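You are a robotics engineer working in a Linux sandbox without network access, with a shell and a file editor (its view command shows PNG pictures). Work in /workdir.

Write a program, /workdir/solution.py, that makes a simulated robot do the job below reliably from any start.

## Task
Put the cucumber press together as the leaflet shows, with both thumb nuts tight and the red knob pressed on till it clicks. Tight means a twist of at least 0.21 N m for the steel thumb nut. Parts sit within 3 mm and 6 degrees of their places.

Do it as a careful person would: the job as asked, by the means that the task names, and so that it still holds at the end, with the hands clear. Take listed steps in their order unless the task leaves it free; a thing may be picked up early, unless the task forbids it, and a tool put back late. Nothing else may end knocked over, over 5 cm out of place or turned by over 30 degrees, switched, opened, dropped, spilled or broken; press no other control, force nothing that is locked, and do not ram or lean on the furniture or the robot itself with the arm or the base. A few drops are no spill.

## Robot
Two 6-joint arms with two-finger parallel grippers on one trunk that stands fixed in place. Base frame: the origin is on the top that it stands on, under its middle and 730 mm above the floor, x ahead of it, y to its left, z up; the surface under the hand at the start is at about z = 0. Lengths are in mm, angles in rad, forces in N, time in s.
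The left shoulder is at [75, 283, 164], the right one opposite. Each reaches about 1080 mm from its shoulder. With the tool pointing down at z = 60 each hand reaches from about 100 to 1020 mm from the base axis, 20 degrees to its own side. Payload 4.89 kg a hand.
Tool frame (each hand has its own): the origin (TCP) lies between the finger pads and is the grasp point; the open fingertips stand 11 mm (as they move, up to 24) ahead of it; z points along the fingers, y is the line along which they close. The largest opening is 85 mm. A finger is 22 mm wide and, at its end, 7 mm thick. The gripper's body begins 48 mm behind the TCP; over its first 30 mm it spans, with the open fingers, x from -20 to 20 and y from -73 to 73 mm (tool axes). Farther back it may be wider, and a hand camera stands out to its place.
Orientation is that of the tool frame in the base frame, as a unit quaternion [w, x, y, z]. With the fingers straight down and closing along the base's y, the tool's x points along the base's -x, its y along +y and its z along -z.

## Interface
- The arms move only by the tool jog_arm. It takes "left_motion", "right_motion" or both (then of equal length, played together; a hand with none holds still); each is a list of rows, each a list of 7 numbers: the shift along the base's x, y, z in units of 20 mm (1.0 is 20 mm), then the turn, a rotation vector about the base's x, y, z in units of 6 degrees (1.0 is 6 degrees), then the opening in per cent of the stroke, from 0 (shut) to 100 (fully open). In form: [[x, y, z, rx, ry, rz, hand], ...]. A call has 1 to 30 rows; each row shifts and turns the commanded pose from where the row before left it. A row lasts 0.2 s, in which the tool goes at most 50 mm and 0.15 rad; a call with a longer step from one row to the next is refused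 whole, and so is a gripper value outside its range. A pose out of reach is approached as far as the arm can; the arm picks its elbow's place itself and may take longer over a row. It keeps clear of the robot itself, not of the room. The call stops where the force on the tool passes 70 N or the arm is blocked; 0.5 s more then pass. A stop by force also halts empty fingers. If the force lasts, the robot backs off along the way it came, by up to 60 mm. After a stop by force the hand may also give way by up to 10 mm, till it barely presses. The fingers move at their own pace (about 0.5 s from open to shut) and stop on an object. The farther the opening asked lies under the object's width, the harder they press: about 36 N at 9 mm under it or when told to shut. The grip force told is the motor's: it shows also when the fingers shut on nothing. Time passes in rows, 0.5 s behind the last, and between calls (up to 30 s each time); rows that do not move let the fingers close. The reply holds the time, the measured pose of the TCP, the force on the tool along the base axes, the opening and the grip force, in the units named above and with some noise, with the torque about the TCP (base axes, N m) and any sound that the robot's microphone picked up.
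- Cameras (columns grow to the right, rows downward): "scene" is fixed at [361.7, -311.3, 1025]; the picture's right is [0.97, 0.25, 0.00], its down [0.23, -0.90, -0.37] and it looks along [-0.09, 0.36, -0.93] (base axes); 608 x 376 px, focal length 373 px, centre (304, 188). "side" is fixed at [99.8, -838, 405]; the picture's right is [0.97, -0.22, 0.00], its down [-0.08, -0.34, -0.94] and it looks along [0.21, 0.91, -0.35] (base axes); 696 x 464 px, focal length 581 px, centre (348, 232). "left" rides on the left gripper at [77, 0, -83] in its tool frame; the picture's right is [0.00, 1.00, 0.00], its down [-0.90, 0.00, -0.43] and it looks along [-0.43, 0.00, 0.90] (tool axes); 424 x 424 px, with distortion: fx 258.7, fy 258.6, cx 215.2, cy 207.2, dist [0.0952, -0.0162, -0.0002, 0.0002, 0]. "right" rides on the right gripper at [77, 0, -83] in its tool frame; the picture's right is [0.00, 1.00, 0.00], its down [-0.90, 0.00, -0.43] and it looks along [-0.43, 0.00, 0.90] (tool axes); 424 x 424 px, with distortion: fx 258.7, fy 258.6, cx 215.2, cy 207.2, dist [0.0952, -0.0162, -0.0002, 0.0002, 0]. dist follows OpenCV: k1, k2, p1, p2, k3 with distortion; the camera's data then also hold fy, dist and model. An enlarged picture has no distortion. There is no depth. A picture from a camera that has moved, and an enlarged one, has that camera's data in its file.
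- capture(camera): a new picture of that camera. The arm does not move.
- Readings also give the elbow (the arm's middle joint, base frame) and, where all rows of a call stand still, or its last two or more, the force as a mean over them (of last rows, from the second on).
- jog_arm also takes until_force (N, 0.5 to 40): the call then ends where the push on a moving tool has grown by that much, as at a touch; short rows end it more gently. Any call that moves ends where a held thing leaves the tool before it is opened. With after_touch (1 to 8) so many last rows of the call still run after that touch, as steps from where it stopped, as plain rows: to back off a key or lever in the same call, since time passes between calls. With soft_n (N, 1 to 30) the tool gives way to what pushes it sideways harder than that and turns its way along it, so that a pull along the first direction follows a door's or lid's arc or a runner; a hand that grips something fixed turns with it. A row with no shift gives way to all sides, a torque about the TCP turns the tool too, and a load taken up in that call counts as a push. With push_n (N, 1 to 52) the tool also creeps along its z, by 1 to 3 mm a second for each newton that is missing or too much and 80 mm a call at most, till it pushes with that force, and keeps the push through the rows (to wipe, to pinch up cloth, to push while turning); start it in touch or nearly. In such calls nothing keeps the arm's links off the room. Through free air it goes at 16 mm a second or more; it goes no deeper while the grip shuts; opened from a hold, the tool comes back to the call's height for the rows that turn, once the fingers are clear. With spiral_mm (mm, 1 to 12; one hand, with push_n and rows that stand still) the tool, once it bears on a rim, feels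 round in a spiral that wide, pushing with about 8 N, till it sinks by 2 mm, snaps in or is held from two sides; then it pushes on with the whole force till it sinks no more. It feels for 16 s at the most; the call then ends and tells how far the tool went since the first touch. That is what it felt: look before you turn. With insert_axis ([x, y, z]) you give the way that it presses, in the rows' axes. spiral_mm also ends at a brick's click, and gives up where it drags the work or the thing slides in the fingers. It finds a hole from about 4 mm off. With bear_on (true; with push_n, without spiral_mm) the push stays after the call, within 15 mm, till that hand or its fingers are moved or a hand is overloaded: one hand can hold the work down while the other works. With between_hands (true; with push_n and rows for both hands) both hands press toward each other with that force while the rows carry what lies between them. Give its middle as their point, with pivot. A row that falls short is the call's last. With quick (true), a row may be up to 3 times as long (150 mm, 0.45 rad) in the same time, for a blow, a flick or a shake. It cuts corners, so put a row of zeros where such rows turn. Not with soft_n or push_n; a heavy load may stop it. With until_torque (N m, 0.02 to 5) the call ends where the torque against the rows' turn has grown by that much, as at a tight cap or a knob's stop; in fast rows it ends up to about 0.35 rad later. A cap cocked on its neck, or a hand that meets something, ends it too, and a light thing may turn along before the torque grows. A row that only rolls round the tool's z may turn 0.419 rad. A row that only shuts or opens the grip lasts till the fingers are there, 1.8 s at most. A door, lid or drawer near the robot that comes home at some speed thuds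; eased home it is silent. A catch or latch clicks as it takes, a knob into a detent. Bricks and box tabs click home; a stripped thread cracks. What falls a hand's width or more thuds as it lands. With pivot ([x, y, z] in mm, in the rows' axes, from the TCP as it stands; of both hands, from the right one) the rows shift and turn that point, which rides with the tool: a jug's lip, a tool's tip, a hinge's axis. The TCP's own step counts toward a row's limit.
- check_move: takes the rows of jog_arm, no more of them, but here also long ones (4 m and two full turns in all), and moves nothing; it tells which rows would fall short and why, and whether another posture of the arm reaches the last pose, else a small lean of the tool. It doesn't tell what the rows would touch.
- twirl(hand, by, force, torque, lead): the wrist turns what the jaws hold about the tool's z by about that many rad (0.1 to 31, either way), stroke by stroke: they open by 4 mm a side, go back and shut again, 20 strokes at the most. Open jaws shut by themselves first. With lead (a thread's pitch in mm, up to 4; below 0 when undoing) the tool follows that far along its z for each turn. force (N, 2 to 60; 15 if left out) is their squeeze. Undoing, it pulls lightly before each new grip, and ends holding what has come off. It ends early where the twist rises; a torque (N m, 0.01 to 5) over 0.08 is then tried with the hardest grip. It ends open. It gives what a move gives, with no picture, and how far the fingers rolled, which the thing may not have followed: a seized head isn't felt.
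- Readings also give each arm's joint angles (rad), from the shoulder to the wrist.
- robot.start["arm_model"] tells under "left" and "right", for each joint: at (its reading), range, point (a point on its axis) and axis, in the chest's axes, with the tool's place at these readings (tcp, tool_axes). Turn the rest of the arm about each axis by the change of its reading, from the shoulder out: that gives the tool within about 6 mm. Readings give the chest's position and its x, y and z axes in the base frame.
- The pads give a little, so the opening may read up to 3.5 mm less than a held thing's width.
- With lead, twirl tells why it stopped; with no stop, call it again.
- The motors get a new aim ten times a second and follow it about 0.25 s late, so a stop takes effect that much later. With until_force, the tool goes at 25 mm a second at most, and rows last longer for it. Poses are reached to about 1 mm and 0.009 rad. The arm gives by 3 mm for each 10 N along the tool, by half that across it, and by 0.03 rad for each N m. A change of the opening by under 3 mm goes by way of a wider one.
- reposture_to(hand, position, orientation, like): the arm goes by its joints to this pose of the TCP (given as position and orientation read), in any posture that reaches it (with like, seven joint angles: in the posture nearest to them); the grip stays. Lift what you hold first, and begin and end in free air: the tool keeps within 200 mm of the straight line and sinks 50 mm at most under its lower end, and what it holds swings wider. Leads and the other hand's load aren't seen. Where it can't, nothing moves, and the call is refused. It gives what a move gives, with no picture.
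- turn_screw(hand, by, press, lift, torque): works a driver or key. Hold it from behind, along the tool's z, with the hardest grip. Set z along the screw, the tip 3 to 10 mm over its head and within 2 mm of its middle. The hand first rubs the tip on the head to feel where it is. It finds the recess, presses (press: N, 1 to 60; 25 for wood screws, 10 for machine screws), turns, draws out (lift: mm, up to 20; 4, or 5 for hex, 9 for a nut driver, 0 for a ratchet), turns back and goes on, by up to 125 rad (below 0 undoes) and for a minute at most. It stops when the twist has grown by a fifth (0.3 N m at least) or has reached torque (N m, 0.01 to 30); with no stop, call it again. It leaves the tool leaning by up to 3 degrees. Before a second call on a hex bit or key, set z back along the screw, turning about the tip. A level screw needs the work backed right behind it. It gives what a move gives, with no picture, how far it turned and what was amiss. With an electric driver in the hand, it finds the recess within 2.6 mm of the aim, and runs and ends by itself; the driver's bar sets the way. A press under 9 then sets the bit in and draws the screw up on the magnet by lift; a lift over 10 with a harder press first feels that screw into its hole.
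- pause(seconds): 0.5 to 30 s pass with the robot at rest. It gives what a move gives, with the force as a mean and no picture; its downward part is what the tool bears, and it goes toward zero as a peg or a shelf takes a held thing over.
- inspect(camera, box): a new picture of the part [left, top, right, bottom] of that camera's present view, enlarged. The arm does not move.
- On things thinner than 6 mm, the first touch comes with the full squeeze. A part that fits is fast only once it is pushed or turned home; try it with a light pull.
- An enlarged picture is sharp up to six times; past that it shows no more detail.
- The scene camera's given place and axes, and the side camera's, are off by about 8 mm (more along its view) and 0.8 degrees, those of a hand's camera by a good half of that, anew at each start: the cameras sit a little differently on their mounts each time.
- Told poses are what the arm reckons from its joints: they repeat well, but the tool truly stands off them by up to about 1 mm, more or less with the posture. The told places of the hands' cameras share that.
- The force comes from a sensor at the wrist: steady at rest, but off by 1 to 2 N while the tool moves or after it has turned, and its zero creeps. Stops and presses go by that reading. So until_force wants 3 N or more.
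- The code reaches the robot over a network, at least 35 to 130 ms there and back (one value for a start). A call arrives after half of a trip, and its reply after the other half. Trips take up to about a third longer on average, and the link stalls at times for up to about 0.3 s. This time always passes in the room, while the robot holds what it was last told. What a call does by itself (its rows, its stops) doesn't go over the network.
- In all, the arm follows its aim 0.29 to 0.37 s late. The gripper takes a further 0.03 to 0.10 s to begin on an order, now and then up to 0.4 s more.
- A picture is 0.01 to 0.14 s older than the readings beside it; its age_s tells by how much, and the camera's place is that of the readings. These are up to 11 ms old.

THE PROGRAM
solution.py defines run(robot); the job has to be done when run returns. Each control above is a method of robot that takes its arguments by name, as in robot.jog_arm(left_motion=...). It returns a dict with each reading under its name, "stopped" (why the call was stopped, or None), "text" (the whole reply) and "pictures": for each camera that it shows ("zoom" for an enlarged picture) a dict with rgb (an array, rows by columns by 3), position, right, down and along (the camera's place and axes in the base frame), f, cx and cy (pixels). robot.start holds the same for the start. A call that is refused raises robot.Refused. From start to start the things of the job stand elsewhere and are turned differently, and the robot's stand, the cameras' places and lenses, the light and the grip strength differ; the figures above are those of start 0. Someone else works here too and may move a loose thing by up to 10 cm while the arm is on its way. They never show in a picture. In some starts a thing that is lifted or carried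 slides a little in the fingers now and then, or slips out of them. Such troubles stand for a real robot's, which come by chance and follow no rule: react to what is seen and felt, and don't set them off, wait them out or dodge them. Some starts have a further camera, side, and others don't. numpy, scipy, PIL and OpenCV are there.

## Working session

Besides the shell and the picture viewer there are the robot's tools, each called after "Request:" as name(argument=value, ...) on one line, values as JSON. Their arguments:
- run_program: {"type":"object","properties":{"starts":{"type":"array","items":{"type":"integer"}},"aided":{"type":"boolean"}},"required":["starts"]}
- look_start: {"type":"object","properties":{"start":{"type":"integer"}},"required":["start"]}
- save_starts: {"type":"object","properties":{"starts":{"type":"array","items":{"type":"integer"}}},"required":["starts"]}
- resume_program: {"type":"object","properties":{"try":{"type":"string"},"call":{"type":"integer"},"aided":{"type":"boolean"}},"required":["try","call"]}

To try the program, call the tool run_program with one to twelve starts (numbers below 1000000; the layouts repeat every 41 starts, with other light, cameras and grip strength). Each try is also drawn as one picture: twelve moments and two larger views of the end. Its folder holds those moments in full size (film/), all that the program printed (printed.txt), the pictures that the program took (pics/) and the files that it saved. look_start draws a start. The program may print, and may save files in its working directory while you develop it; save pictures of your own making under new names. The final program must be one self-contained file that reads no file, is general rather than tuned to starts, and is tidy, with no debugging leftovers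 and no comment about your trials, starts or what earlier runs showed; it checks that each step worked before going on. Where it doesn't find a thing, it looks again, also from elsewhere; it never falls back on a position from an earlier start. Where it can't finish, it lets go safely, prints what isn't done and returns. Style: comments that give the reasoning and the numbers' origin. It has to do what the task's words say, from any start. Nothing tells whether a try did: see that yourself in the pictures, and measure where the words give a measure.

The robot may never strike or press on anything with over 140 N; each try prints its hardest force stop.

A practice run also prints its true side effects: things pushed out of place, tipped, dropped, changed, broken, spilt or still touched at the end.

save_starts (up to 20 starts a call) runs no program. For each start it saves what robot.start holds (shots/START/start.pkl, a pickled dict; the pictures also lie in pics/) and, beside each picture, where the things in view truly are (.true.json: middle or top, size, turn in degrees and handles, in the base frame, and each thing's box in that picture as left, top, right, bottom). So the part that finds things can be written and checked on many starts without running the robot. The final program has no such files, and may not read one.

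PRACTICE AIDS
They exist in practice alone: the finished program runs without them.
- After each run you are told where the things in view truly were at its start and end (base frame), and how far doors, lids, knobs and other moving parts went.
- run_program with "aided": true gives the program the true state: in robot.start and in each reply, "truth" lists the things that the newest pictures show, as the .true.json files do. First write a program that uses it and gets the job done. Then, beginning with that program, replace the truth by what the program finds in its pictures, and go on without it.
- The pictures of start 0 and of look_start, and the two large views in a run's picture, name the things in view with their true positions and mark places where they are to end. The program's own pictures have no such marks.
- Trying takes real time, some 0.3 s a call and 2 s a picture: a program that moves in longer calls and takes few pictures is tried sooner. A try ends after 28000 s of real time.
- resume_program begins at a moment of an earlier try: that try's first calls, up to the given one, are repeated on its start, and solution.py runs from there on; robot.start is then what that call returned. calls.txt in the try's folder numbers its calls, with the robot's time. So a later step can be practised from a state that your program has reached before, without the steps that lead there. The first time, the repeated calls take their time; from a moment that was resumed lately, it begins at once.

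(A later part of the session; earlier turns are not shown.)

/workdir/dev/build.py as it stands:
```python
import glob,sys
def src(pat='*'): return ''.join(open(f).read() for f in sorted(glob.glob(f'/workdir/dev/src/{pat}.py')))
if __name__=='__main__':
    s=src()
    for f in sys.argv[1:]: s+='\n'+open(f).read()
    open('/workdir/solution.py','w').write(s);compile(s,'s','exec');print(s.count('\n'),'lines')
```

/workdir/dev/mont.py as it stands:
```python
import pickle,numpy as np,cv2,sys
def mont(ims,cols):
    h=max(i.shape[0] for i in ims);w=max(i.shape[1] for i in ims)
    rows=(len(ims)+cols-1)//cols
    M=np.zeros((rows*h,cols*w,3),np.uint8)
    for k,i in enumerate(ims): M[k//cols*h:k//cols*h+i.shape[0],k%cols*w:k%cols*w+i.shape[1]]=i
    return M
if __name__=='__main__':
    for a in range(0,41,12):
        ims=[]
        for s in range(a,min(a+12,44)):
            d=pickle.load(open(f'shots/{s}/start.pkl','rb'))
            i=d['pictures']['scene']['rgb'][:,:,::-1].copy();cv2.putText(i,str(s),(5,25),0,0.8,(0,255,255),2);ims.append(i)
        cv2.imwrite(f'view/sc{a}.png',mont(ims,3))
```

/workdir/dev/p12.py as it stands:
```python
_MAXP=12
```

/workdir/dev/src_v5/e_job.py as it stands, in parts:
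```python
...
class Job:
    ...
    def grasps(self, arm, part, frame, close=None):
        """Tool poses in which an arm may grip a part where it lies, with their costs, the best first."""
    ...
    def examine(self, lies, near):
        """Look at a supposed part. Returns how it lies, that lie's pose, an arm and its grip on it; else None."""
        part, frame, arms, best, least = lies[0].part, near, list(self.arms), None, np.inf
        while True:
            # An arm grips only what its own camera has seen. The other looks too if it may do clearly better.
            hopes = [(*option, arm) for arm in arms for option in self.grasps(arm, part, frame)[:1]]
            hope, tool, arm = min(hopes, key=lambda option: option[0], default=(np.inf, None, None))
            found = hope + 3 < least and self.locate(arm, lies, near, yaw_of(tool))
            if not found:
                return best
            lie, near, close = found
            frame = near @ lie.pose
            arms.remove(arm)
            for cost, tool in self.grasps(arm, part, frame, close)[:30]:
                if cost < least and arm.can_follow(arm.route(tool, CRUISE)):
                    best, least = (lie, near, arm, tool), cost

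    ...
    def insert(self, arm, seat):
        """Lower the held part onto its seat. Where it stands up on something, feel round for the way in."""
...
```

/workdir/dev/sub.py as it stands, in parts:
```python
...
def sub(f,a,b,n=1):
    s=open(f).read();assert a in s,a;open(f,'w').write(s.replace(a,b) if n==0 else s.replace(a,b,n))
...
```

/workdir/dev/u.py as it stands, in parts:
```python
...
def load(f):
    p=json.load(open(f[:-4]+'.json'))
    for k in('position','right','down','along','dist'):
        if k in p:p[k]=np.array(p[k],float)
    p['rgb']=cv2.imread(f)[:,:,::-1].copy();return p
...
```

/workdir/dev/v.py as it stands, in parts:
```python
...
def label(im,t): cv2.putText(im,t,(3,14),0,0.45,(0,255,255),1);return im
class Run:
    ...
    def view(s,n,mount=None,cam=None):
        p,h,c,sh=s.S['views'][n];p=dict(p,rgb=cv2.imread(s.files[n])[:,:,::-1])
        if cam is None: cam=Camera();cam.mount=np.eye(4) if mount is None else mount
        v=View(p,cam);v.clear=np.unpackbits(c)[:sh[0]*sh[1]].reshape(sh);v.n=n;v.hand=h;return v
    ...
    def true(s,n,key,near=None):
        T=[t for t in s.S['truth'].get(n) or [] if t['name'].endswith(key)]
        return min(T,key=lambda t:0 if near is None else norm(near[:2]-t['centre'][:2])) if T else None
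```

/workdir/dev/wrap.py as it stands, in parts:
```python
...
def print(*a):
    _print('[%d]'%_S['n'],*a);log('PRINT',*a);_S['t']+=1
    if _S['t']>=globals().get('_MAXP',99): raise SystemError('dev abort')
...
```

```bash
cd /workdir && cat dev/src/c_vision.py; cat dev/wrap.py; ls runs | tail -15
```

```text
# ------------------------------------------------------------------ vision

class Camera:
    """A hand camera; `mount` leads from the place it is told to have to its true one."""

    def __init__(self):
        self.mount = np.eye(4)

    def calibrate(self, sights, mark):
        """Choose the mount with which the lines of sight to a mark all meet at the mark's height.

        `sights` are pairs of a view and the mark's pixel in it. Returns by how far each still misses.
        """
        def misses(values):
            mount, place = pose(values[:3], values[3:6] / 500), mark + (*values[6:], 0)
            return np.array([(view.project(place, mount) - pixel) / view.scale(mark) for view, pixel in sights])

        # A mount is off by some 5 mm and 0.01 rad, a line of sight by 0.3 mm.
        values = least_squares(lambda values: np.append(misses(values) / 0.3, values[:6] / 5),
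                               np.zeros(8), loss='soft_l1', f_scale=2).x
        self.mount = pose(values[:3], values[3:6] / 500)
        return norm(misses(values), axis=1)


class View:
    """An enlarged (hence undistorted) picture with its camera's pose."""

    def __init__(self, picture, camera):
        self.camera = camera
        self.told = pose(picture['position'])
        self.told[:3, :3] = np.transpose([picture[axis] for axis in ('right', 'down', 'along')])
        self.focal = picture['f']
        self.centre = np.array([picture['cx'], picture['cy']])
        # The 12 grey levels added keep the grain of dark areas from growing in the logarithm.
        self.log = np.log(np.asarray(picture['rgb'], np.float32) + 12)
        self.clear = np.zeros(self.log.shape[:2], np.uint8)
        self.clear[3:-3, 3:-3] = 1
        self.cache = {}

    @property
    def eye(self):
        return self.told @ self.camera.mount

    def project(self, points, mount=None):
        """Pixels of points in the base frame."""
        eye = self.eye if mount is None else self.told @ mount
        local = (points - eye[:3, 3]) @ eye[:3, :3]
        return self.centre + self.focal * local[..., :2] / np.maximum(local[..., 2:], 1)

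    def scale(self, point):
        """Pixels to the millimetre at a point."""
        return self.focal / max((point - self.eye[:3, 3]) @ self.eye[:3, 2], 1)

    def hide(self, points):
        """Mark what lies behind the convex hull of `points` as not seen."""
        hull = cv2.convexHull(np.int32(np.clip(self.project(points), -9999, 9999)))
        cv2.fillConvexPoly(self.clear, hull, 0)

    def shows(self, points):
        return sample(self.clear, self.project(points)) > 0

    def clutter(self):
        """Mask of all that is not bare table: it has another hue than the wood, or sharp edges."""
        if 'clutter' not in self.cache:
            soft = cv2.GaussianBlur(self.log, (0, 0), 1.5)
            hue = soft[..., ::2] - soft[..., 1:2]
            brown = hue[(hue[..., 0] > 0.08) & (hue[..., 1] < -0.2)]
            wood = np.median(brown, 0) if len(brown) else (0.25, -0.4)
            mask = (norm(hue - wood, axis=2) > 0.2) | (norm(self.slope(BRIGHT, 1.0), axis=2) > 0.15)
            self.cache['clutter'] = cv2.morphologyEx(np.uint8(mask), cv2.MORPH_CLOSE, np.ones((7, 7)))
        return self.cache['clutter']

    def slope(self, tint, blur):
        """Gradient of a tint, scaled so that a sharp edge reads as the height of its step."""
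        if (tint, blur) not in self.cache:
            image = cv2.GaussianBlur(self.log @ np.float32(tint), (0, 0), blur)
            self.cache[tint, blur] = np.dstack(np.gradient(image)[::-1]) * np.float32(2.5 * np.hypot(blur, 1))
        return self.cache[tint, blur]

    def outline(self, points, count):
        """Evenly spread points on the outline of a convex shape or of joined ones, and its inward normals there."""
        if points.ndim > 2:
            spread, normals = map(np.array, zip(*(self.outline(piece, count) for piece in points)))
            pixels = self.project(spread)
            covered = (((pixels[:, :, None, None] - pixels) * normals).sum(-1) > 0.5).all(-1).any(-1)
            return spread[~covered], normals[~covered]
        pixels = self.project(points)
        hull = cv2.convexHull(np.float32(pixels), returnPoints=False)[:, 0]
        hull = np.append(hull, hull[0])
        sides = np.diff(pixels[hull], axis=0)
        lengths = norm(sides, axis=1) + 1e-9
        ends = np.cumsum(lengths)
        along = (np.arange(count) + 0.5) / count * ends[-1]
        side = np.searchsorted(ends, along)
        rest = ((ends[side] - along) / lengths[side])[:, None]
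        spread = rest * points[hull[side]] + (1 - rest) * points[hull[side + 1]]
        return spread, sides[side, ::-1] * (-1, 1) / lengths[side, None]


def sample(image, pixels):
    table = np.float32(pixels).reshape(-1, pixels.shape[-2], 2)
    return cv2.remap(image, table, None, cv2.INTER_LINEAR).reshape(pixels.shape[:-1] + image.shape[2:])


def occupied(views, points, unseen=True):
    """Whether something may stand at each point: no picture shows bare table behind it or under it."""
    bare, seen = False, False
    for view in views:
        for spots in (points, points * (1, 1, 0)):
            bare = bare | (view.shows(spots) & (sample(view.clutter(), view.project(spots)) == 0))
        seen = seen | view.shows(points * (1, 1, 0))
    return ~bare & (seen | unseen)


class Trace:
    """A model outline, `inset` mm inward, and the edge found for it in one picture, up to `reach` mm to either side."""

    def __init__(self, view, points, tints, reach, inset=0.0):
        self.view, self.scale = view, view.scale(middle_of(points))
        self.points, self.normals = view.outline(points, 64)
        pixels = view.project(self.points) + inset * self.scale * self.normals
        steps = np.linspace(-1, 1, 41) * max(reach * self.scale, 2.5)
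        across = pixels[:, None] + steps[:, None] * self.normals[:, None]
        rise = np.max([(sample(view.slope(tint, 1.0), across) * self.normals[:, None]).sum(-1)
                       for tint in tints], 0)
        peaks = rise[:, 1:-1] * (rise[:, 1:-1] >= rise[:, :-2]) * (rise[:, 1:-1] > rise[:, 2:])
        best = (peaks * (1 - 0.5 * (steps[1:-1] / steps[-1]) ** 2)).argmax(1)
        each = np.arange(len(best))
        before, top, after = (rise[each, best + k] for k in range(3))
        between = np.clip((after - before) / (4 * top - 2 * (before + after) + 1e-9), -1, 1)
        self.found = pixels + (steps[best + 1] + between * (steps[1] - steps[0]))[:, None] * self.normals
        self.shown = view.shows(self.points)
        # Wood grain makes steps of up to 0.05, a part's edge mostly over 0.15.
        self.weight = np.clip((peaks[each, best] - 0.05) / 0.1, 0, 1) * self.shown
        # The models are good to 0.3 mm, a found edge to 0.6 px.
        self.noise = max(0.3 * self.scale, 0.6)

    def misfit(self, inset, motion=np.eye(4)):
        pixels = self.view.project(apply(motion, self.points))
        return (((pixels - self.found) * self.normals).sum(1) + inset * self.scale) / self.noise


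def support(views, edges, frame, insets):
    """The share of a model's visible edges that the pictures bear out."""
    seen = shown = 0
    for view in views:
        for (points, *tints), inset in zip(edges, insets):
            trace = Trace(view, apply(frame, points), tints, 1.0, inset)
            seen += (trace.weight * (abs(trace.misfit(inset)) < 2.5)).sum()
            shown += trace.shown.sum()
    return seen / max(shown, 24 * len(edges))


def fit(views, edges, guess, freedom, reaches=(6, 3, 1.5, 1.5)):
    """Move a model from `guess` until its edges lie on those in the pictures.

    `freedom` tells by how much the guess may be off, along and about its own axes. A chamfer
    looks like either of its faces as the light falls, so each edge may also lie some 0.3 mm
    farther in or out all round. Returns the pose and its support.
    """
    freedom = np.append(freedom, [0.3] * len(edges))
    basis = np.diag(freedom)[freedom > 0]
    values, unit = np.zeros(len(basis)), np.eye(len(basis))

    def unpack(values):
        shift, turn, insets = np.split(values @ basis, (3, 6))
        return guess @ pose(shift, turn), insets

    def misfits(values):
        moved, insets = unpack(values)
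        motion = moved @ inv(frame)
        return np.concatenate([trace.misfit(insets[index], motion) for index, trace in traces])

    frame, insets = unpack(values)
    for reach in reaches:
        traces = [(index, Trace(view, apply(frame, points), tints, reach, insets[index]))
                  for view in views for index, (points, *tints) in enumerate(edges)]
        weights = np.concatenate([trace.weight for _, trace in traces])
        for softness in np.array([3, 1.5, 0.8, 0.8]) * reach:
            now = misfits(values)
            slopes = np.array([misfits(values + 1e-3 * nudge) - now for nudge in unit]) / 1e-3
            weighted = slopes * weights / (1 + (now / softness) ** 2) ** 2
            # Neighbouring edge points err alike, so ten of them count as one against the guess.
            values = values - np.linalg.solve(weighted @ slopes.T + 10 * unit, weighted @ now + 10 * values)
        frame, insets = unpack(values)
    return frame, support(views, edges, frame, insets)


def best_fit(views, edges, guesses, freedom):
    """Fit from several guesses. The first is the likeliest, so another has to do clearly better."""
    fits = [fit(views, edges, guess, freedom, (2, 1.2, 0.8)) for guess in guesses]
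    best = max(fits, key=lambda result: result[1])
    return best if best[1] > fits[0][1] + 0.05 else fits[0]


def spot(view, lie):
    """Rough poses at which a picture may show a part that lies so on the table."""
    tile, step = 60, 4
    shifts = grid(*[np.arange(-tile / 2, tile / 2, step)] * 2)
    tiles = grid(np.arange(-60, 661, tile), np.arange(-630, 631, tile), lie.part.rests[:1])
    middle = middle_of(lie.edges[0][0])
    taken = sample(view.clutter() * view.clear, view.project(tiles[:, None] + shifts + middle)).any(1)
    blur = round(2.0 * view.focal / view.eye[2, 3], 1)
    edges = []
    for points, tint, *_ in lie.edges[:2]:
        slope = view.slope(tint, blur)
        edges.append((points, slope / (norm(slope, axis=2, keepdims=True) + 0.08) * view.clear[..., None]))
    hits = []
    for place in tiles[taken]:
        frames = [upright(place, yaw) for yaw in lie.headings]
        scores = np.zeros((len(frames), len(shifts)))
        for score, frame in zip(scores, frames):
            for points, ways in edges:
                points, normals = view.outline(apply(frame, points), 24)
                score += (sample(ways, view.project(points + shifts[:, None])) * normals).sum((1, 2))
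        turn, shift = np.unravel_index(scores.argmax(), scores.shape)
        hits.append((scores.max(), pose(shifts[shift]) @ frames[turn]))
    return [frame for _, frame in sorted(hits, key=lambda hit: -hit[0])[:4]]


def coloured(view, lie, frame):
    """Whether the picture has the part's hue inside its outline."""
    rim = view.outline(apply(frame, lie.edges[0][0]), 40)[0]
    inside = np.concatenate([rim.mean(0) + size * (rim - rim.mean(0)) for size in (0.7, 0.9)])
    colour = sample(view.log, view.project(inside))
    # A colour cast shifts a hue by up to 0.25, and glare may wash a strong one out by half or more.
    off = norm(colour[:, ::2] - colour[:, 1:2] - lie.part.hue, axis=1)
    return np.mean(off < max(0.35, 0.55 * norm(lie.part.hue))) > 0.25


def search(views, part):
    """Poses at which the pictures show a part upright on the table, the clearest first."""
    found, lie, turn = [], part.lies[0], 0.2 * part.bar
    for view in views:
        for rough in spot(view, lie):
            frame, _ = fit([view], part.edges, rough, (10, 10, 6, 0, 0, turn), (6, 3, 1.5))
            # From one place the height is vague: move along the line of sight to the nearest that can be.
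            sight = apply(frame, middle_of(part.edges[0][0])) - view.eye[:3, 3]
            rise = min(np.subtract(part.rests, frame[2, 3]), key=abs)
            frame = pose(sight * rise / sight[2]) @ frame
            frame, share = fit([view], part.edges, frame, (10, 10, 0, 0, 0, turn), (2, 1.5))
            share *= view.shows(view.outline(apply(frame, part.edges[0][0]), 40)[0]).mean()
            if share > 0.4 and coloured(view, lie, frame):
                found.append((share, frame))
    # A real thing shows at the same place from everywhere; a drawing on the leaflet does not.
    scores = [share + 0.1 * min(sum(apart(frame, other) < 20 for _, other in found), 2) for share, frame in found]
    return distinct(found[index][1] for index in np.argsort(scores)[::-1])


def newcomers(views, earlier):
    """Places where the earlier pictures showed bare table and these show a thing, whatever its shape."""
    xs, ys = np.arange(0, 590, 3), np.arange(-560, 530, 3)
    table = grid(xs, ys, (10,)).reshape(len(ys), len(xs), 3)
    new = ndimage.binary_fill_holes(occupied(views, table, False) & ~occupied(earlier, table, False))
    labels, count = ndimage.label(ndimage.binary_opening(new, np.ones((3, 3))))
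    # A nut on its side, the smallest case, covers some 40 of these 3 mm cells.
    patches = [table[labels == label] for label in range(1, count + 1)]
    return [upright(patch.mean(0) * (1, 1, 0)) for patch in patches if len(patch) > 20]


def recognise(views, lies, near):
    """Which of these ways a part lies and where, from a picture from above and one from aside; else None."""
    found = []
    for lie in lies:
        edges, turn = [*lie.edges, *lie.details], 0.4 * lie.oblong
        roughs = [rough for rough in spot(views[0], lie) if apart(rough, near) < 50][:2]
        if lie.oblong and lie.tilt:
            # At first sight, a fallen part looks much the same at several headings.
            roughs = [rough @ upright((0, 0, 0), yaw) for rough in roughs for yaw in angles(8)]
        elif roughs:
            # A rough pose may have one of the part's edges on another.
            roughs = around(roughs[0], 5) + roughs[1:]
        trials = [(rest, (10, 10, 1, 0, 0, turn)) for rest in lie.part.rests]
        trials += [(height, (10, 10, 10, 0.3, 0.3, turn)) for height in (5, 13)]
        for rough, (height, freedom) in product(roughs, trials):
            frame, _ = fit(views, lie.edges, raised(rough, height - rough[2, 3]), freedom, (6, 3))
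            frame, share = fit(views, edges, frame, freedom, (4, 2, 1.5))
            if share > lie.proof and coloured(views[0], lie, frame) and -3 < apply(frame, lie.body)[:, 2].min() < 17:
                # It is less likely to lean on something, or to lie on the base, than to rest level.
                unusual = tilt_of(frame) > 0.01 or abs(np.subtract(lie.part.rests, frame[2, 3])).min() > 3
                # A second edge speaks for a lie if it shows, and against it if it does not.
                found.append(((share - 0.5) * min(len(edges), 2) - 0.12 * unusual, lie, frame))
    return max(found, key=lambda result: result[0])[1:] if found else None


# ======== dev wrapper
import pickle,time,traceback,sys
np.set_printoptions(precision=2,suppress=True,linewidth=250)
_L=open('log.txt','w');_S={'n':0,'t':0,'truth':{},'fits':[],'views':{}}
def log(*a): _print(*a,file=_L,flush=True)
_print=print
def print(*a):
    _print('[%d]'%_S['n'],*a);log('PRINT',*a);_S['t']+=1
    if _S['t']>=globals().get('_MAXP',99): raise SystemError('dev abort')
class _Robot:
    def __init__(s,r): s.r=r;s.start=r.start;s.Refused=r.Refused
    def __getattr__(s,name):
        def f(**k):
            _S['n']+=1
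            try: o=getattr(s.r,name)(**k)
            except Exception as e: log(_S['n'],name,'REFUSED',e);raise
            extra=[l for l in o['text'].split('\n') if not l.startswith(("hardest","stops so",'left_','right_','chest','time','left joints','right joints','head pan'))]
            if 'leant' in o['text']: _print('[%d] ARM'%_S['n'],[l for l in extra if 'leant' in l][0][4:])
            h=k.get('hand') or k.get('camera') or ('left' if 'left_motion' in k else 'right' if 'right_motion' in k else _S.get('h','right'));_S['h']=h
            who='<'.join(f.name for f in traceback.extract_stack()[-2:-8:-1] if f.name not in('call','follow','run','fit_part','g','_run','<module>','<genexpr>'))[:44]
            if name=='check_move':
                if 'fall short' in o['text']: log(_S['n'],'check',h[0],who,o['text'][:260].replace('\n',' '))
            elif name in('inspect','capture'): _S['truth'][_S['n']]=o.get('truth');_S['pic']=_S['n']
            elif 'quiet' in _S: _S['quiet'].append(round(o[h+'_moment'][2]*100))
            else: log(_S['n'],'%.0fs'%o['time'],name[:5],h[0],who,'n%d'%len(k.get(h+'_motion',[])),o[h+'_position'],'F',o[h+'_contact_force'],'M',o[h+'_moment'],'w',o[h+'_width'],o[h+'_grasp_force'],'ey%.0f'%o['left_elbow'][1],' '.join(extra).replace("the force on the tool changed by as much as was asked; the commanded pose now lies on the row's line, as far along as the tool got",'TOUCH')[:400])
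            return o
        return f
_vi=View.__init__
def _vinit(s,picture,camera):
    _vi(s,picture,camera);s.n=_S.get('pic');_S['views'][s.n]=({k:v for k,v in picture.items() if k!='rgb'},_S['h'],s.clear)
View.__init__=_vinit
_fit=fit;_best=best_fit
def _ename(edges):
    for k,v in globals().items():
        if isinstance(v,Part) and any(e.edges[0][0] is edges[0][0] for e in [v,*v.lies]): return k
    return 'PIN' if edges[0][0] is PIN[0][0] else 'STUDS'
def _logfit(who,views,edges,guess,freedom,fr,q):
    d=inv(guess)@fr;T=_S['truth'].get(views[-1].n);e='';nm=_ename(edges)
    if T:
        key={'STRAINER':'funnel','PIN':'plunger','STUDS':'press base','BASE':'press base'}.get(nm,nm.lower())
        T=[t for t in T if t['name'].endswith(key)]
        if T: t=min(T,key=lambda t:norm(fr[:2,3]-t['centre'][:2]));hh={'PIN':94,'STUDS':153,'BASE':153}.get(nm) or globals()[nm].height;e='ERR %s tilt %s/%.1f'%((apply(fr,(0,0,hh/2))-t['centre']).round(1),t['tilt'],np.degrees(tilt_of(fr)))
    log('   FIT',who,nm,[v.n for v in views],'q%.2f'%q,fr[:3,3].round(1),'d',d[:3,3].round(1),np.degrees(turn_of(d)).round(1),e)
    _S['fits'].append(dict(who=who,name=nm,views=[v.n for v in views],guess=guess,frame=fr,q=q,mount=views[0].camera.mount,freedom=freedom,edges=edges))
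def fit(views,edges,guess,freedom,*a,**k):
    fr,q=_fit(views,edges,guess,freedom,*a,**k);who=sys._getframe(1).f_code.co_name
    if who not in('recognise','search','best_fit','<listcomp>'): _logfit(who,views,edges,guess,freedom,fr,q)
    return fr,q
def best_fit(views,edges,guesses,freedom):
    fr,q=_best(views,edges,guesses,freedom);_logfit(sys._getframe(1).f_code.co_name,views,edges,guesses[0],freedom,fr,q);return fr,q
_cal=Camera.calibrate
def _calib(s,*a):
    r=_cal(s,*a);log('   MOUNT',s.mount[:3,3],np.degrees(turn_of(s.mount)),'miss',r);return r
Camera.calibrate=_calib
_tw=Job.twist
def twist(s,arm):
    _S['quiet']=[];r=_tw(s,arm);log('   TWIST %.2f'%r,_S.pop('quiet'));return r
Job.twist=twist
_search=search
def search(views,part,*a):
    t=time.process_time();r=_search(views,part,*a);log('   SEARCH',part.name,[v.n for v in views],[f[:3,3].round() for f in r[:4]],'%.1fs'%(time.process_time()-t));return r
_rec=recognise
def recognise(views,lies,near):
    r=_rec(views,lies,near);P=lies[0].part;key={'strainer':'funnel'}.get(P.name,P.name.split()[-1]);T=_S['truth'].get(views[0].n) or []
    t=min(T,key=lambda t:norm(near[:2,3]-t['centre'][:2])-30*t['name'].endswith(key)) if T else None
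    s='' if not t else 'TRUE %s %s tilt %s'%(t['name'],t['centre'],t.get('tilt'))
    if r:
        f=r[1]@r[0].pose;E=[*r[0].edges,*r[0].details];s='tilt %.0f q%.2f %s '%(np.degrees(tilt_of(f)),_fit(views,E,r[1],(.1,.1,.1,0,0,0),(1.5,))[1],apply(f,(0,0,P.height/2)).round(1))+s
    log('   RECOG',P.name,[v.n for v in views],near[:2,3].round(),'' if r else 'NONE',s)
    _S.setdefault('recs',[]).append(dict(name=P.name,n=len(lies),views=[v.n for v in views],near=near,mount=views[0].camera.mount,true=t))
    if r: _S['fits'].append(dict(who='recog',name=_ename(E),views=[v.n for v in views],frame=r[1],q=0,mount=views[0].camera.mount,edges=E))
    return r
_new=newcomers
def newcomers(a,b):
    r=_new(a,b)
    if r: log('   NEW',[f[:2,3].round() for f in r])
    return r
_grab=Job.grab
def grab(s,arm,part,frame,tool):
    log('   GRASP',part.name,arm.name,'lean %.2f roll %.2f'%(np.arcsin(tool[2,0]),wrap(yaw_of(tool)-arm.posture(tool).swing)));return _grab(s,arm,part,frame,tool)
Job.grab=grab
_run=run
def run(robot):
    t=time.time()
    try: _run(_Robot(robot));_print('END')
    except Exception: log(traceback.format_exc());_print(traceback.format_exc()[-200:] if 'dev abort' not in traceback.format_exc()[-30:] else 'abort')
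    finally:
        _S['views']={k:(p,h,np.packbits(c),c.shape) for k,(p,h,c) in _S['views'].items()}
        pickle.dump(_S,open('rec.pkl','wb'));log('real %.0f s, cpu %.0f'%(time.time()-t,time.process_time()))
028_start46
028_start47
028_start48
029_start39
029_start46
029_start49
029_start50
029_start51
029_start52
029_start53
029_start54
029_start56
029_start60
029_start62
029_start64
```

```bash
cd /workdir && grep -n "SEARCH plunger\|PRINT" runs/029_start53/log.txt | cut -c1-200 | head -30; cat runs/029_start53/printed.txt | tail -30; python3 - <<'E'
import json,glob
for s in (12,):
    for f in sorted(glob.glob(f'shots/{s}/pics/*scene*.true.json'))+sorted(glob.glob(f'shots/{s}/*scene*.true.json')):
        d=json.load(open(f))
        for t in (d if isinstance(d,list) else d.get('things',d)):
            print(t.get('name'),t.get('centre'),t.get('size'))
E
grep -h "^29[1-9] \|^310 " runs/029_start53/log.txt | cut -c1-400
```

```text
9:   SEARCH plunger [11, 12, 15, 16, 19, 20] [array([-14., 131.,   0.]), array([390., 220.,   0.]), array([267., 535.,   0.]), array([ 426., -310.,    0.])] 0.5s
162:   SEARCH plunger [11, 12, 15, 16, 19, 20] [array([ -1., 134.,   0.]), array([394., 223.,   0.]), array([ 420., -315.,    0.]), array([ 231., -502.,    0.])] 0.4s
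194:   SEARCH plunger [11, 12, 15, 16, 19, 20] [array([ -1., 134.,   0.]), array([394., 223.,   0.]), array([ 420., -315.,    0.]), array([ 231., -502.,    0.])] 0.4s
224:   SEARCH plunger [11, 12, 15, 16, 19, 20] [array([ -1., 134.,   0.]), array([ 420., -315.,    0.]), array([ 231., -502.,    0.]), array([273., 537.,   0.])] 0.4s
254:   SEARCH plunger [11, 12, 15, 16, 19, 20] [array([ -1., 134.,   0.]), array([ 420., -315.,    0.]), array([ 231., -502.,    0.]), array([273., 537.,   0.])] 0.4s
255:   SEARCH plunger [11, 12, 15, 16, 19, 20] [array([ -1., 134.,   0.]), array([ 420., -315.,    0.]), array([ 231., -502.,    0.]), array([273., 537.,   0.])] 0.6s
303:PRINT Setback: the plunger was not found within reach.
310:   SEARCH plunger [352, 353, 356, 357, 360, 361] [array([ -1., 134.,   0.]), array([ 420., -313.,    0.]), array([378., 529.,   0.]), array([273., 535.,   0.])] 0.5s
318:   SEARCH plunger [352, 353, 356, 357, 360, 361] [array([ -1., 134.,   0.]), array([ 420., -313.,    0.]), array([378., 529.,   0.]), array([273., 535.,   0.])] 0.4s
385:PRINT Setback: the plunger was not found within reach.
389:   SEARCH plunger [473, 474, 477, 478, 481, 482] [array([ -1., 134.,   0.]), array([346.,   9.,   0.]), array([ 411., -318.,    0.]), array([404.,  41.,   0.])] 0.5s
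397:   SEARCH plunger [473, 474, 477, 478, 481, 482] [array([ -1., 134.,   0.]), array([346.,   9.,   0.]), array([ 411., -318.,    0.]), array([404.,  41.,   0.])] 0.5s
460:PRINT Setback: the plunger was not found within reach.
464:   SEARCH plunger [585, 586, 589, 590, 593, 594] [array([ -1., 134.,   0.]), array([ 420., -315.,    0.]), array([272., 535.,   0.])] 0.7s
472:   SEARCH plunger [585, 586, 589, 590, 593, 594] [array([ -1., 134.,   0.]), array([ 420., -315.,    0.]), array([272., 535.,   0.])] 0.3s
535:PRINT Setback: the plunger was not found within reach.
539:   SEARCH plunger [699, 700, 703, 704, 707, 708] [array([ -1., 134.,   0.]), array([274., 534.,   0.]), array([-77.,  30.,   0.]), array([  -7., -253.,    0.])] 0.6s
547:   SEARCH plunger [699, 700, 703, 704, 707, 708] [array([ -1., 134.,   0.]), array([274., 534.,   0.]), array([-77.,  30.,   0.]), array([  -7., -253.,    0.])] 0.5s
656:PRINT Setback: the plunger was not found within reach.
660:   SEARCH plunger [859, 860, 863, 864, 867, 868] [array([ -1., 134.,   0.]), array([346.,   9.,   0.]), array([ 411., -318.,    0.]), array([ 335., -316.,    0.])] 0.7s
668:   SEARCH plunger [859, 860, 863, 864, 867, 868] [array([ -1., 134.,   0.]), array([346.,   9.,   0.]), array([ 411., -318.,    0.]), array([ 335., -316.,    0.])] 0.4s
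731:PRINT Setback: the plunger was not found within reach.
735:   SEARCH plunger [971, 972, 975, 976, 979, 980] [array([ -1., 134.,   0.]), array([273., 534.,   0.]), array([352.,  14.,   0.]), array([ 335., -317.,    0.])] 0.6s
743:   SEARCH plunger [971, 972, 975, 976, 979, 980] [array([ -1., 134.,   0.]), array([273., 534.,   0.]), array([352.,  14.,   0.]), array([ 335., -317.,    0.])] 0.6s
803:PRINT Setback: the plunger was not found within reach.
807:   SEARCH plunger [1079, 1080, 1083, 1084, 1087, 1088] [array([ -1., 134.,   0.]), array([274., 534.,   0.]), array([  -4., -253.,    0.]), array([-77.,  30.,   0.])] 0.5s
815:   SEARCH plunger [1079, 1080, 1083, 1084, 1087, 1088] [array([ -1., 134.,   0.]), array([274., 534.,   0.]), array([  -4., -253.,    0.]), array([-77.,  30.,   0.])] 0.5s
892:PRINT Setback: the plunger was not found within reach.
896:   SEARCH plunger [1208, 1209, 1212, 1213, 1216, 1217] [array([ -1., 134.,   0.]), array([346.,   8.,   0.]), array([ 419., -316.,    0.]), array([ 335., -316.,    0.])] 0.7s
904:   SEARCH plunger [1208, 1209, 1212, 1213, 1216, 1217] [array([ -1., 134.,   0.]), array([346.,   8.,   0.]), array([ 419., -316.,    0.]), array([ 335., -316.,    0.])] 0.4s
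[345] Setback: the plunger was not found within reach.
[470] Setback: the plunger was not found within reach.
[582] Setback: the plunger was not found within reach.
[696] Setback: the plunger was not found within reach.
[856] Setback: the plunger was not found within reach.
[968] Setback: the plunger was not found within reach.
[1076] Setback: the plunger was not found within reach.
[1205] Setback: the plunger was not found within reach.
[1309] Setback: the plunger was not found within reach.
[1431] Setback: the plunger was not found within reach.
[1431] Not done: plunger, yoke, thumb nut, thumb nut, knob
END
press base [347.0, 3.0, 76.0] [170.0, 110.0, 153.0]
juice cup [210.0, 299.0, 13.0] [56.0, 56.0, 26.0]
press shelf [318.0, 437.0, 15.0] [152.0, 56.0, 6.0]
strainer funnel [394.0, 211.0, 16.0] [58.0, 58.0, 32.0]
press barrel [89.0, -167.0, 30.0] [58.0, 58.0, 60.0]
press plunger [-2.0, 135.0, 47.0] [51.0, 51.0, 94.0]
press yoke [324.0, 520.0, 17.0] [152.0, 34.0, 10.0]
steel thumb nut [140.0, -56.0, 8.0] [30.0, 30.0, 16.0]
steel thumb nut [304.0, -105.0, 8.0] [30.0, 30.0, 16.0]
palm knob [314.0, 247.0, 13.0] [42.0, 42.0, 26.0]
cucumber press leaflet [572.0, 143.0, 133.0] [420.0, 193.0, 265.0]
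bar rest [321.0, 475.0, 6.0] [82.0, 150.0, 12.0]
291 check r can_follow<examine<pick right hand would fall short: row 16, 17, 18 (row 16: the arm would meet the robot's body; short by 22.0 mm and 0.0 rad; no clear posture reaches the last pose from here; it does with the tool turned by [-0.262, -0.035, 0.0] rad about the base axes)
292 check r can_follow<examine<pick right hand would fall short: row 16, 17, 18 (row 16: the arm would meet the robot's body; short by 24.0 mm and 0.0 rad; no clear posture reaches the last pose from here; it does with the tool turned by [-0.262, -0.035, 0.0] rad about the base axes)
293 check r can_follow<examine<pick right hand would fall short: row 19, 20, 21 (row 19: the arm would meet the robot's body; short by 25.0 mm and 0.0 rad; no clear posture reaches the last pose from here; it does with the tool turned by [-0.209, -0.157, 0.0] rad about the base axes)
294 check r can_follow<examine<pick right hand would fall short: row 6, 7, 8 (row 6: the arm would meet the robot's body; short by 22.0 mm and 0.0 rad; no clear posture reaches the last pose from here; it does with the tool turned by [-0.262, -0.035, 0.0] rad about the base axes)
295 check r can_follow<examine<pick right hand would fall short: row 16, 17, 18 (row 16: the arm would meet the robot's body; short by 24.0 mm and 0.0 rad; no clear posture reaches the last pose from here; it does with the tool turned by [0.209, 0.157, 0.0] rad about the base axes)
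296 check r can_follow<examine<pick right hand would fall short: row 7, 8, 9 (row 7: the arm would meet the robot's body; short by 21.0 mm and 0.0 rad; no clear posture reaches the last pose from here; it does with the tool turned by [-0.244, -0.105, 0.0] rad about the base axes)
297 check r can_follow<examine<pick right hand would fall short: row 7, 8, 9 (row 7: the arm would meet the robot's body; short by 24.0 mm and 0.0 rad; no clear posture reaches the last pose from here; it does with the tool turned by [-0.244, -0.105, 0.0] rad about the base axes)
298 check r can_follow<examine<pick right hand would fall short: row 7, 8, 9 (row 7: the arm would meet the robot's body; short by 21.0 mm and 0.0 rad; no clear posture reaches the last pose from here; it does with the tool turned by [-0.244, -0.105, 0.0] rad about the base axes)
299 check r can_follow<examine<pick right hand would fall short: row 9, 10, 11 (row 9: the arm would meet the robot's body; short by 21.0 mm and 0.0 rad; no clear posture reaches the last pose from here; it does with the tool turned by [-0.209, -0.157, 0.0] rad about the base axes)
310 check r can_follow<examine<pick right hand would fall short: row 9, 10, 11 (row 9: the arm would meet the robot's body; short by 19.0 mm and 0.0 rad; another posture of the arm reaches the last pose)
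```

```bash
cd /workdir; cat dev/lay.py | head -30; cat dev/v.py
```

```text
from u import *
for s in (0,6,18,20,26,27,29,32):
    out=[]
    for t in [t for t in truth(s) if 'foot_top_z' in t]:
        c=np.array(t['centre'])[:2]-(60,-420);d=np.linalg.norm(c)
        if t['name'].split()[-1] in 'cup shelf funnel barrel plunger base'.split():
            out.append('%s %s sw%.0f'%(t['name'].split()[-1],np.round(t['centre'][:2]),np.degrees(np.arctan2(c[1],c[0])-np.arcsin(min(1,134/d)))))
    print(s,out)
import pickle
S=pickle.load(open('/workdir/shots/0/start.pkl','rb'));m=S['arm_model']['right']
for k in m: print(k,m[k])
print([ (round(np.degrees(pickle.load(open('/workdir/shots/%d/start.pkl'%s,'rb'))['right_joint angles'][0])),round(np.degrees(pickle.load(open('/workdir/shots/%d/start.pkl'%s,'rb'))['left_joint angles'][0]))) for s in range(44)])
import sys,time;sys.path.insert(0,'/workdir/dev')
from u import *
from mont import mont
from build import src
exec(src('[abc]_*'))
NAMES={'press base':BASE,'juice cup':CUP,'press shelf':SHELF,'strainer funnel':STRAINER,'press barrel':BARREL,'press plunger':PLUNGER,'press yoke':YOKE,'steel thumb nut':NUT,'palm knob':KNOB}
def tpose(t): return upright((*t['centre'][:2],t['foot_top_z'][0]),np.radians(t['yaw']))
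def draw(view,edges,T,im=None,sc=1,col=(0,255,255)):
    if im is None: im=cv2.resize(np.uint8(np.exp(view.log)-11.5)[:,:,::-1],None,fx=sc,fy=sc,interpolation=cv2.INTER_CUBIC)
    for pts,*_ in edges:
        p,n=view.outline(apply(T,pts),20)
        for u in view.project(p):
            if abs(u).max()<5000: cv2.circle(im,tuple(np.int32(((u+.5)*sc-.5)*16).tolist()),10,col,-1,cv2.LINE_AA,4)
    return im
def label(im,t): cv2.putText(im,t,(3,14),0,0.45,(0,255,255),1);return im
class Run:
    def __init__(s,name):
        s.d='/workdir/runs/'+name;s.S=pickle.load(open(s.d+'/rec.pkl','rb'));s.fits=s.S['fits'];s.name=name
        fs=sorted(glob.glob(s.d+'/pics/*_zoom.png'),key=lambda f:int(f.split('/')[-1].split('_')[0]))
        ks=sorted(s.S['views']);s.files=dict(zip(ks,fs[-len(ks):]))
    def view(s,n,mount=None,cam=None):
        p,h,c,sh=s.S['views'][n];p=dict(p,rgb=cv2.imread(s.files[n])[:,:,::-1])
        if cam is None: cam=Camera();cam.mount=np.eye(4) if mount is None else mount
        v=View(p,cam);v.clear=np.unpackbits(c)[:sh[0]*sh[1]].reshape(sh);v.n=n;v.hand=h;return v
    def views(s,f):
        cam=Camera();cam.mount=f['mount'];return [s.view(n,cam=cam) for n in f['views']]
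    def true(s,n,key,near=None):
        T=[t for t in s.S['truth'].get(n) or [] if t['name'].endswith(key)]
        return min(T,key=lambda t:0 if near is None else norm(near[:2]-t['centre'][:2])) if T else None
```

```bash
cd /workdir && cat dev/show.py dev/sub.py && cd dev && python3 - <<'E'
from v import *
R=Run('029_start53')
ims=[]
for n in (325,328,286,289):
    v=R.view(n)
    im=np.uint8(np.exp(v.log)-11.5)[:,:,::-1].copy()
    im[v.clear==0]//=2
    ims.append(label(cv2.resize(im,(350,350)),str(n)))
cv2.imwrite('/tmp/m.png',np.hstack(ims))
E
```

```text
# show.py RUN[,RUN] who[,who] [NAME,NAME] [size] [cols]
from v import *
a=sys.argv+['']*4;size=int(a[4] or 300);ims=[]
for name in a[1].split(','):
    R=Run(name)
    for f in R.fits:
        if (f['who'] in a[2].split(',') or str(f['views'][-1]) in a[2].split(',')) and (a[3] in('','-') or f['name'] in a[3].split(',')):
            E=f.get('edges') or globals().get(f['name'],[]);E=E.edges if isinstance(E,Part) else E
            for v in R.views(f):
                sc=size/v.log.shape[0];ims.append(label(draw(v,E,f['frame'],sc=sc),'%s %s %d q%.2f'%(name[9:],f['who'],v.n,f['q'])))
cols=int(a[5] or 5);ims=[cv2.resize(i,(size,size)) for i in ims[:30]];ims+=[ims[0]*0]*(-len(ims)%cols)
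cv2.imwrite('/tmp/m.png',np.vstack([np.hstack(ims[i:i+cols]) for i in range(0,len(ims),cols)]));print(len(ims))
import os;os.chdir('/workdir/dev/src')
def sub(f,a,b,n=1):
    s=open(f).read();assert a in s,a;open(f,'w').write(s.replace(a,b) if n==0 else s.replace(a,b,n))
def between(f,a,b,new):
    s=open(f).read();i=s.index(a);j=s.index(b,i+1) if b else len(s);open(f,'w').write(s[:i]+new+s[j:])
```

View /tmp/m.png

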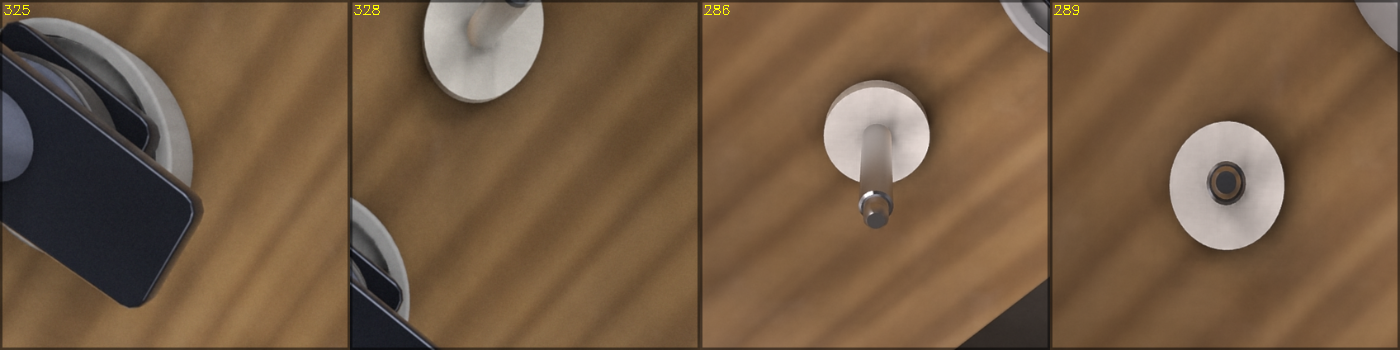

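```bash
cd /workdir && python3 - <<'E'
import sys;sys.path.insert(0,'/workdir/dev')
from sub import *
sub('e_job.py',"for cost, tool in self.grasps(arm, part, frame, close)[:30]:","for cost, tool in self.grasps(arm, part, frame, close):")
E
python3 dev/build.py dev/wrap.py dev/p12.py; grep -n "PRINT" runs/029_start52/log.txt runs/028_start41/log.txt
```

```text
1464 lines
runs/029_start52/log.txt:395:PRINT Setback: the thumb nut does not go home.
runs/028_start41/log.txt:391:PRINT Setback: the thumb nut slipped out of the hand.
runs/028_start41/log.txt:512:PRINT Setback: the thumb nut does not go home.
runs/028_start41/log.txt:634:PRINT Setback: the knob slipped out of the hand.
```

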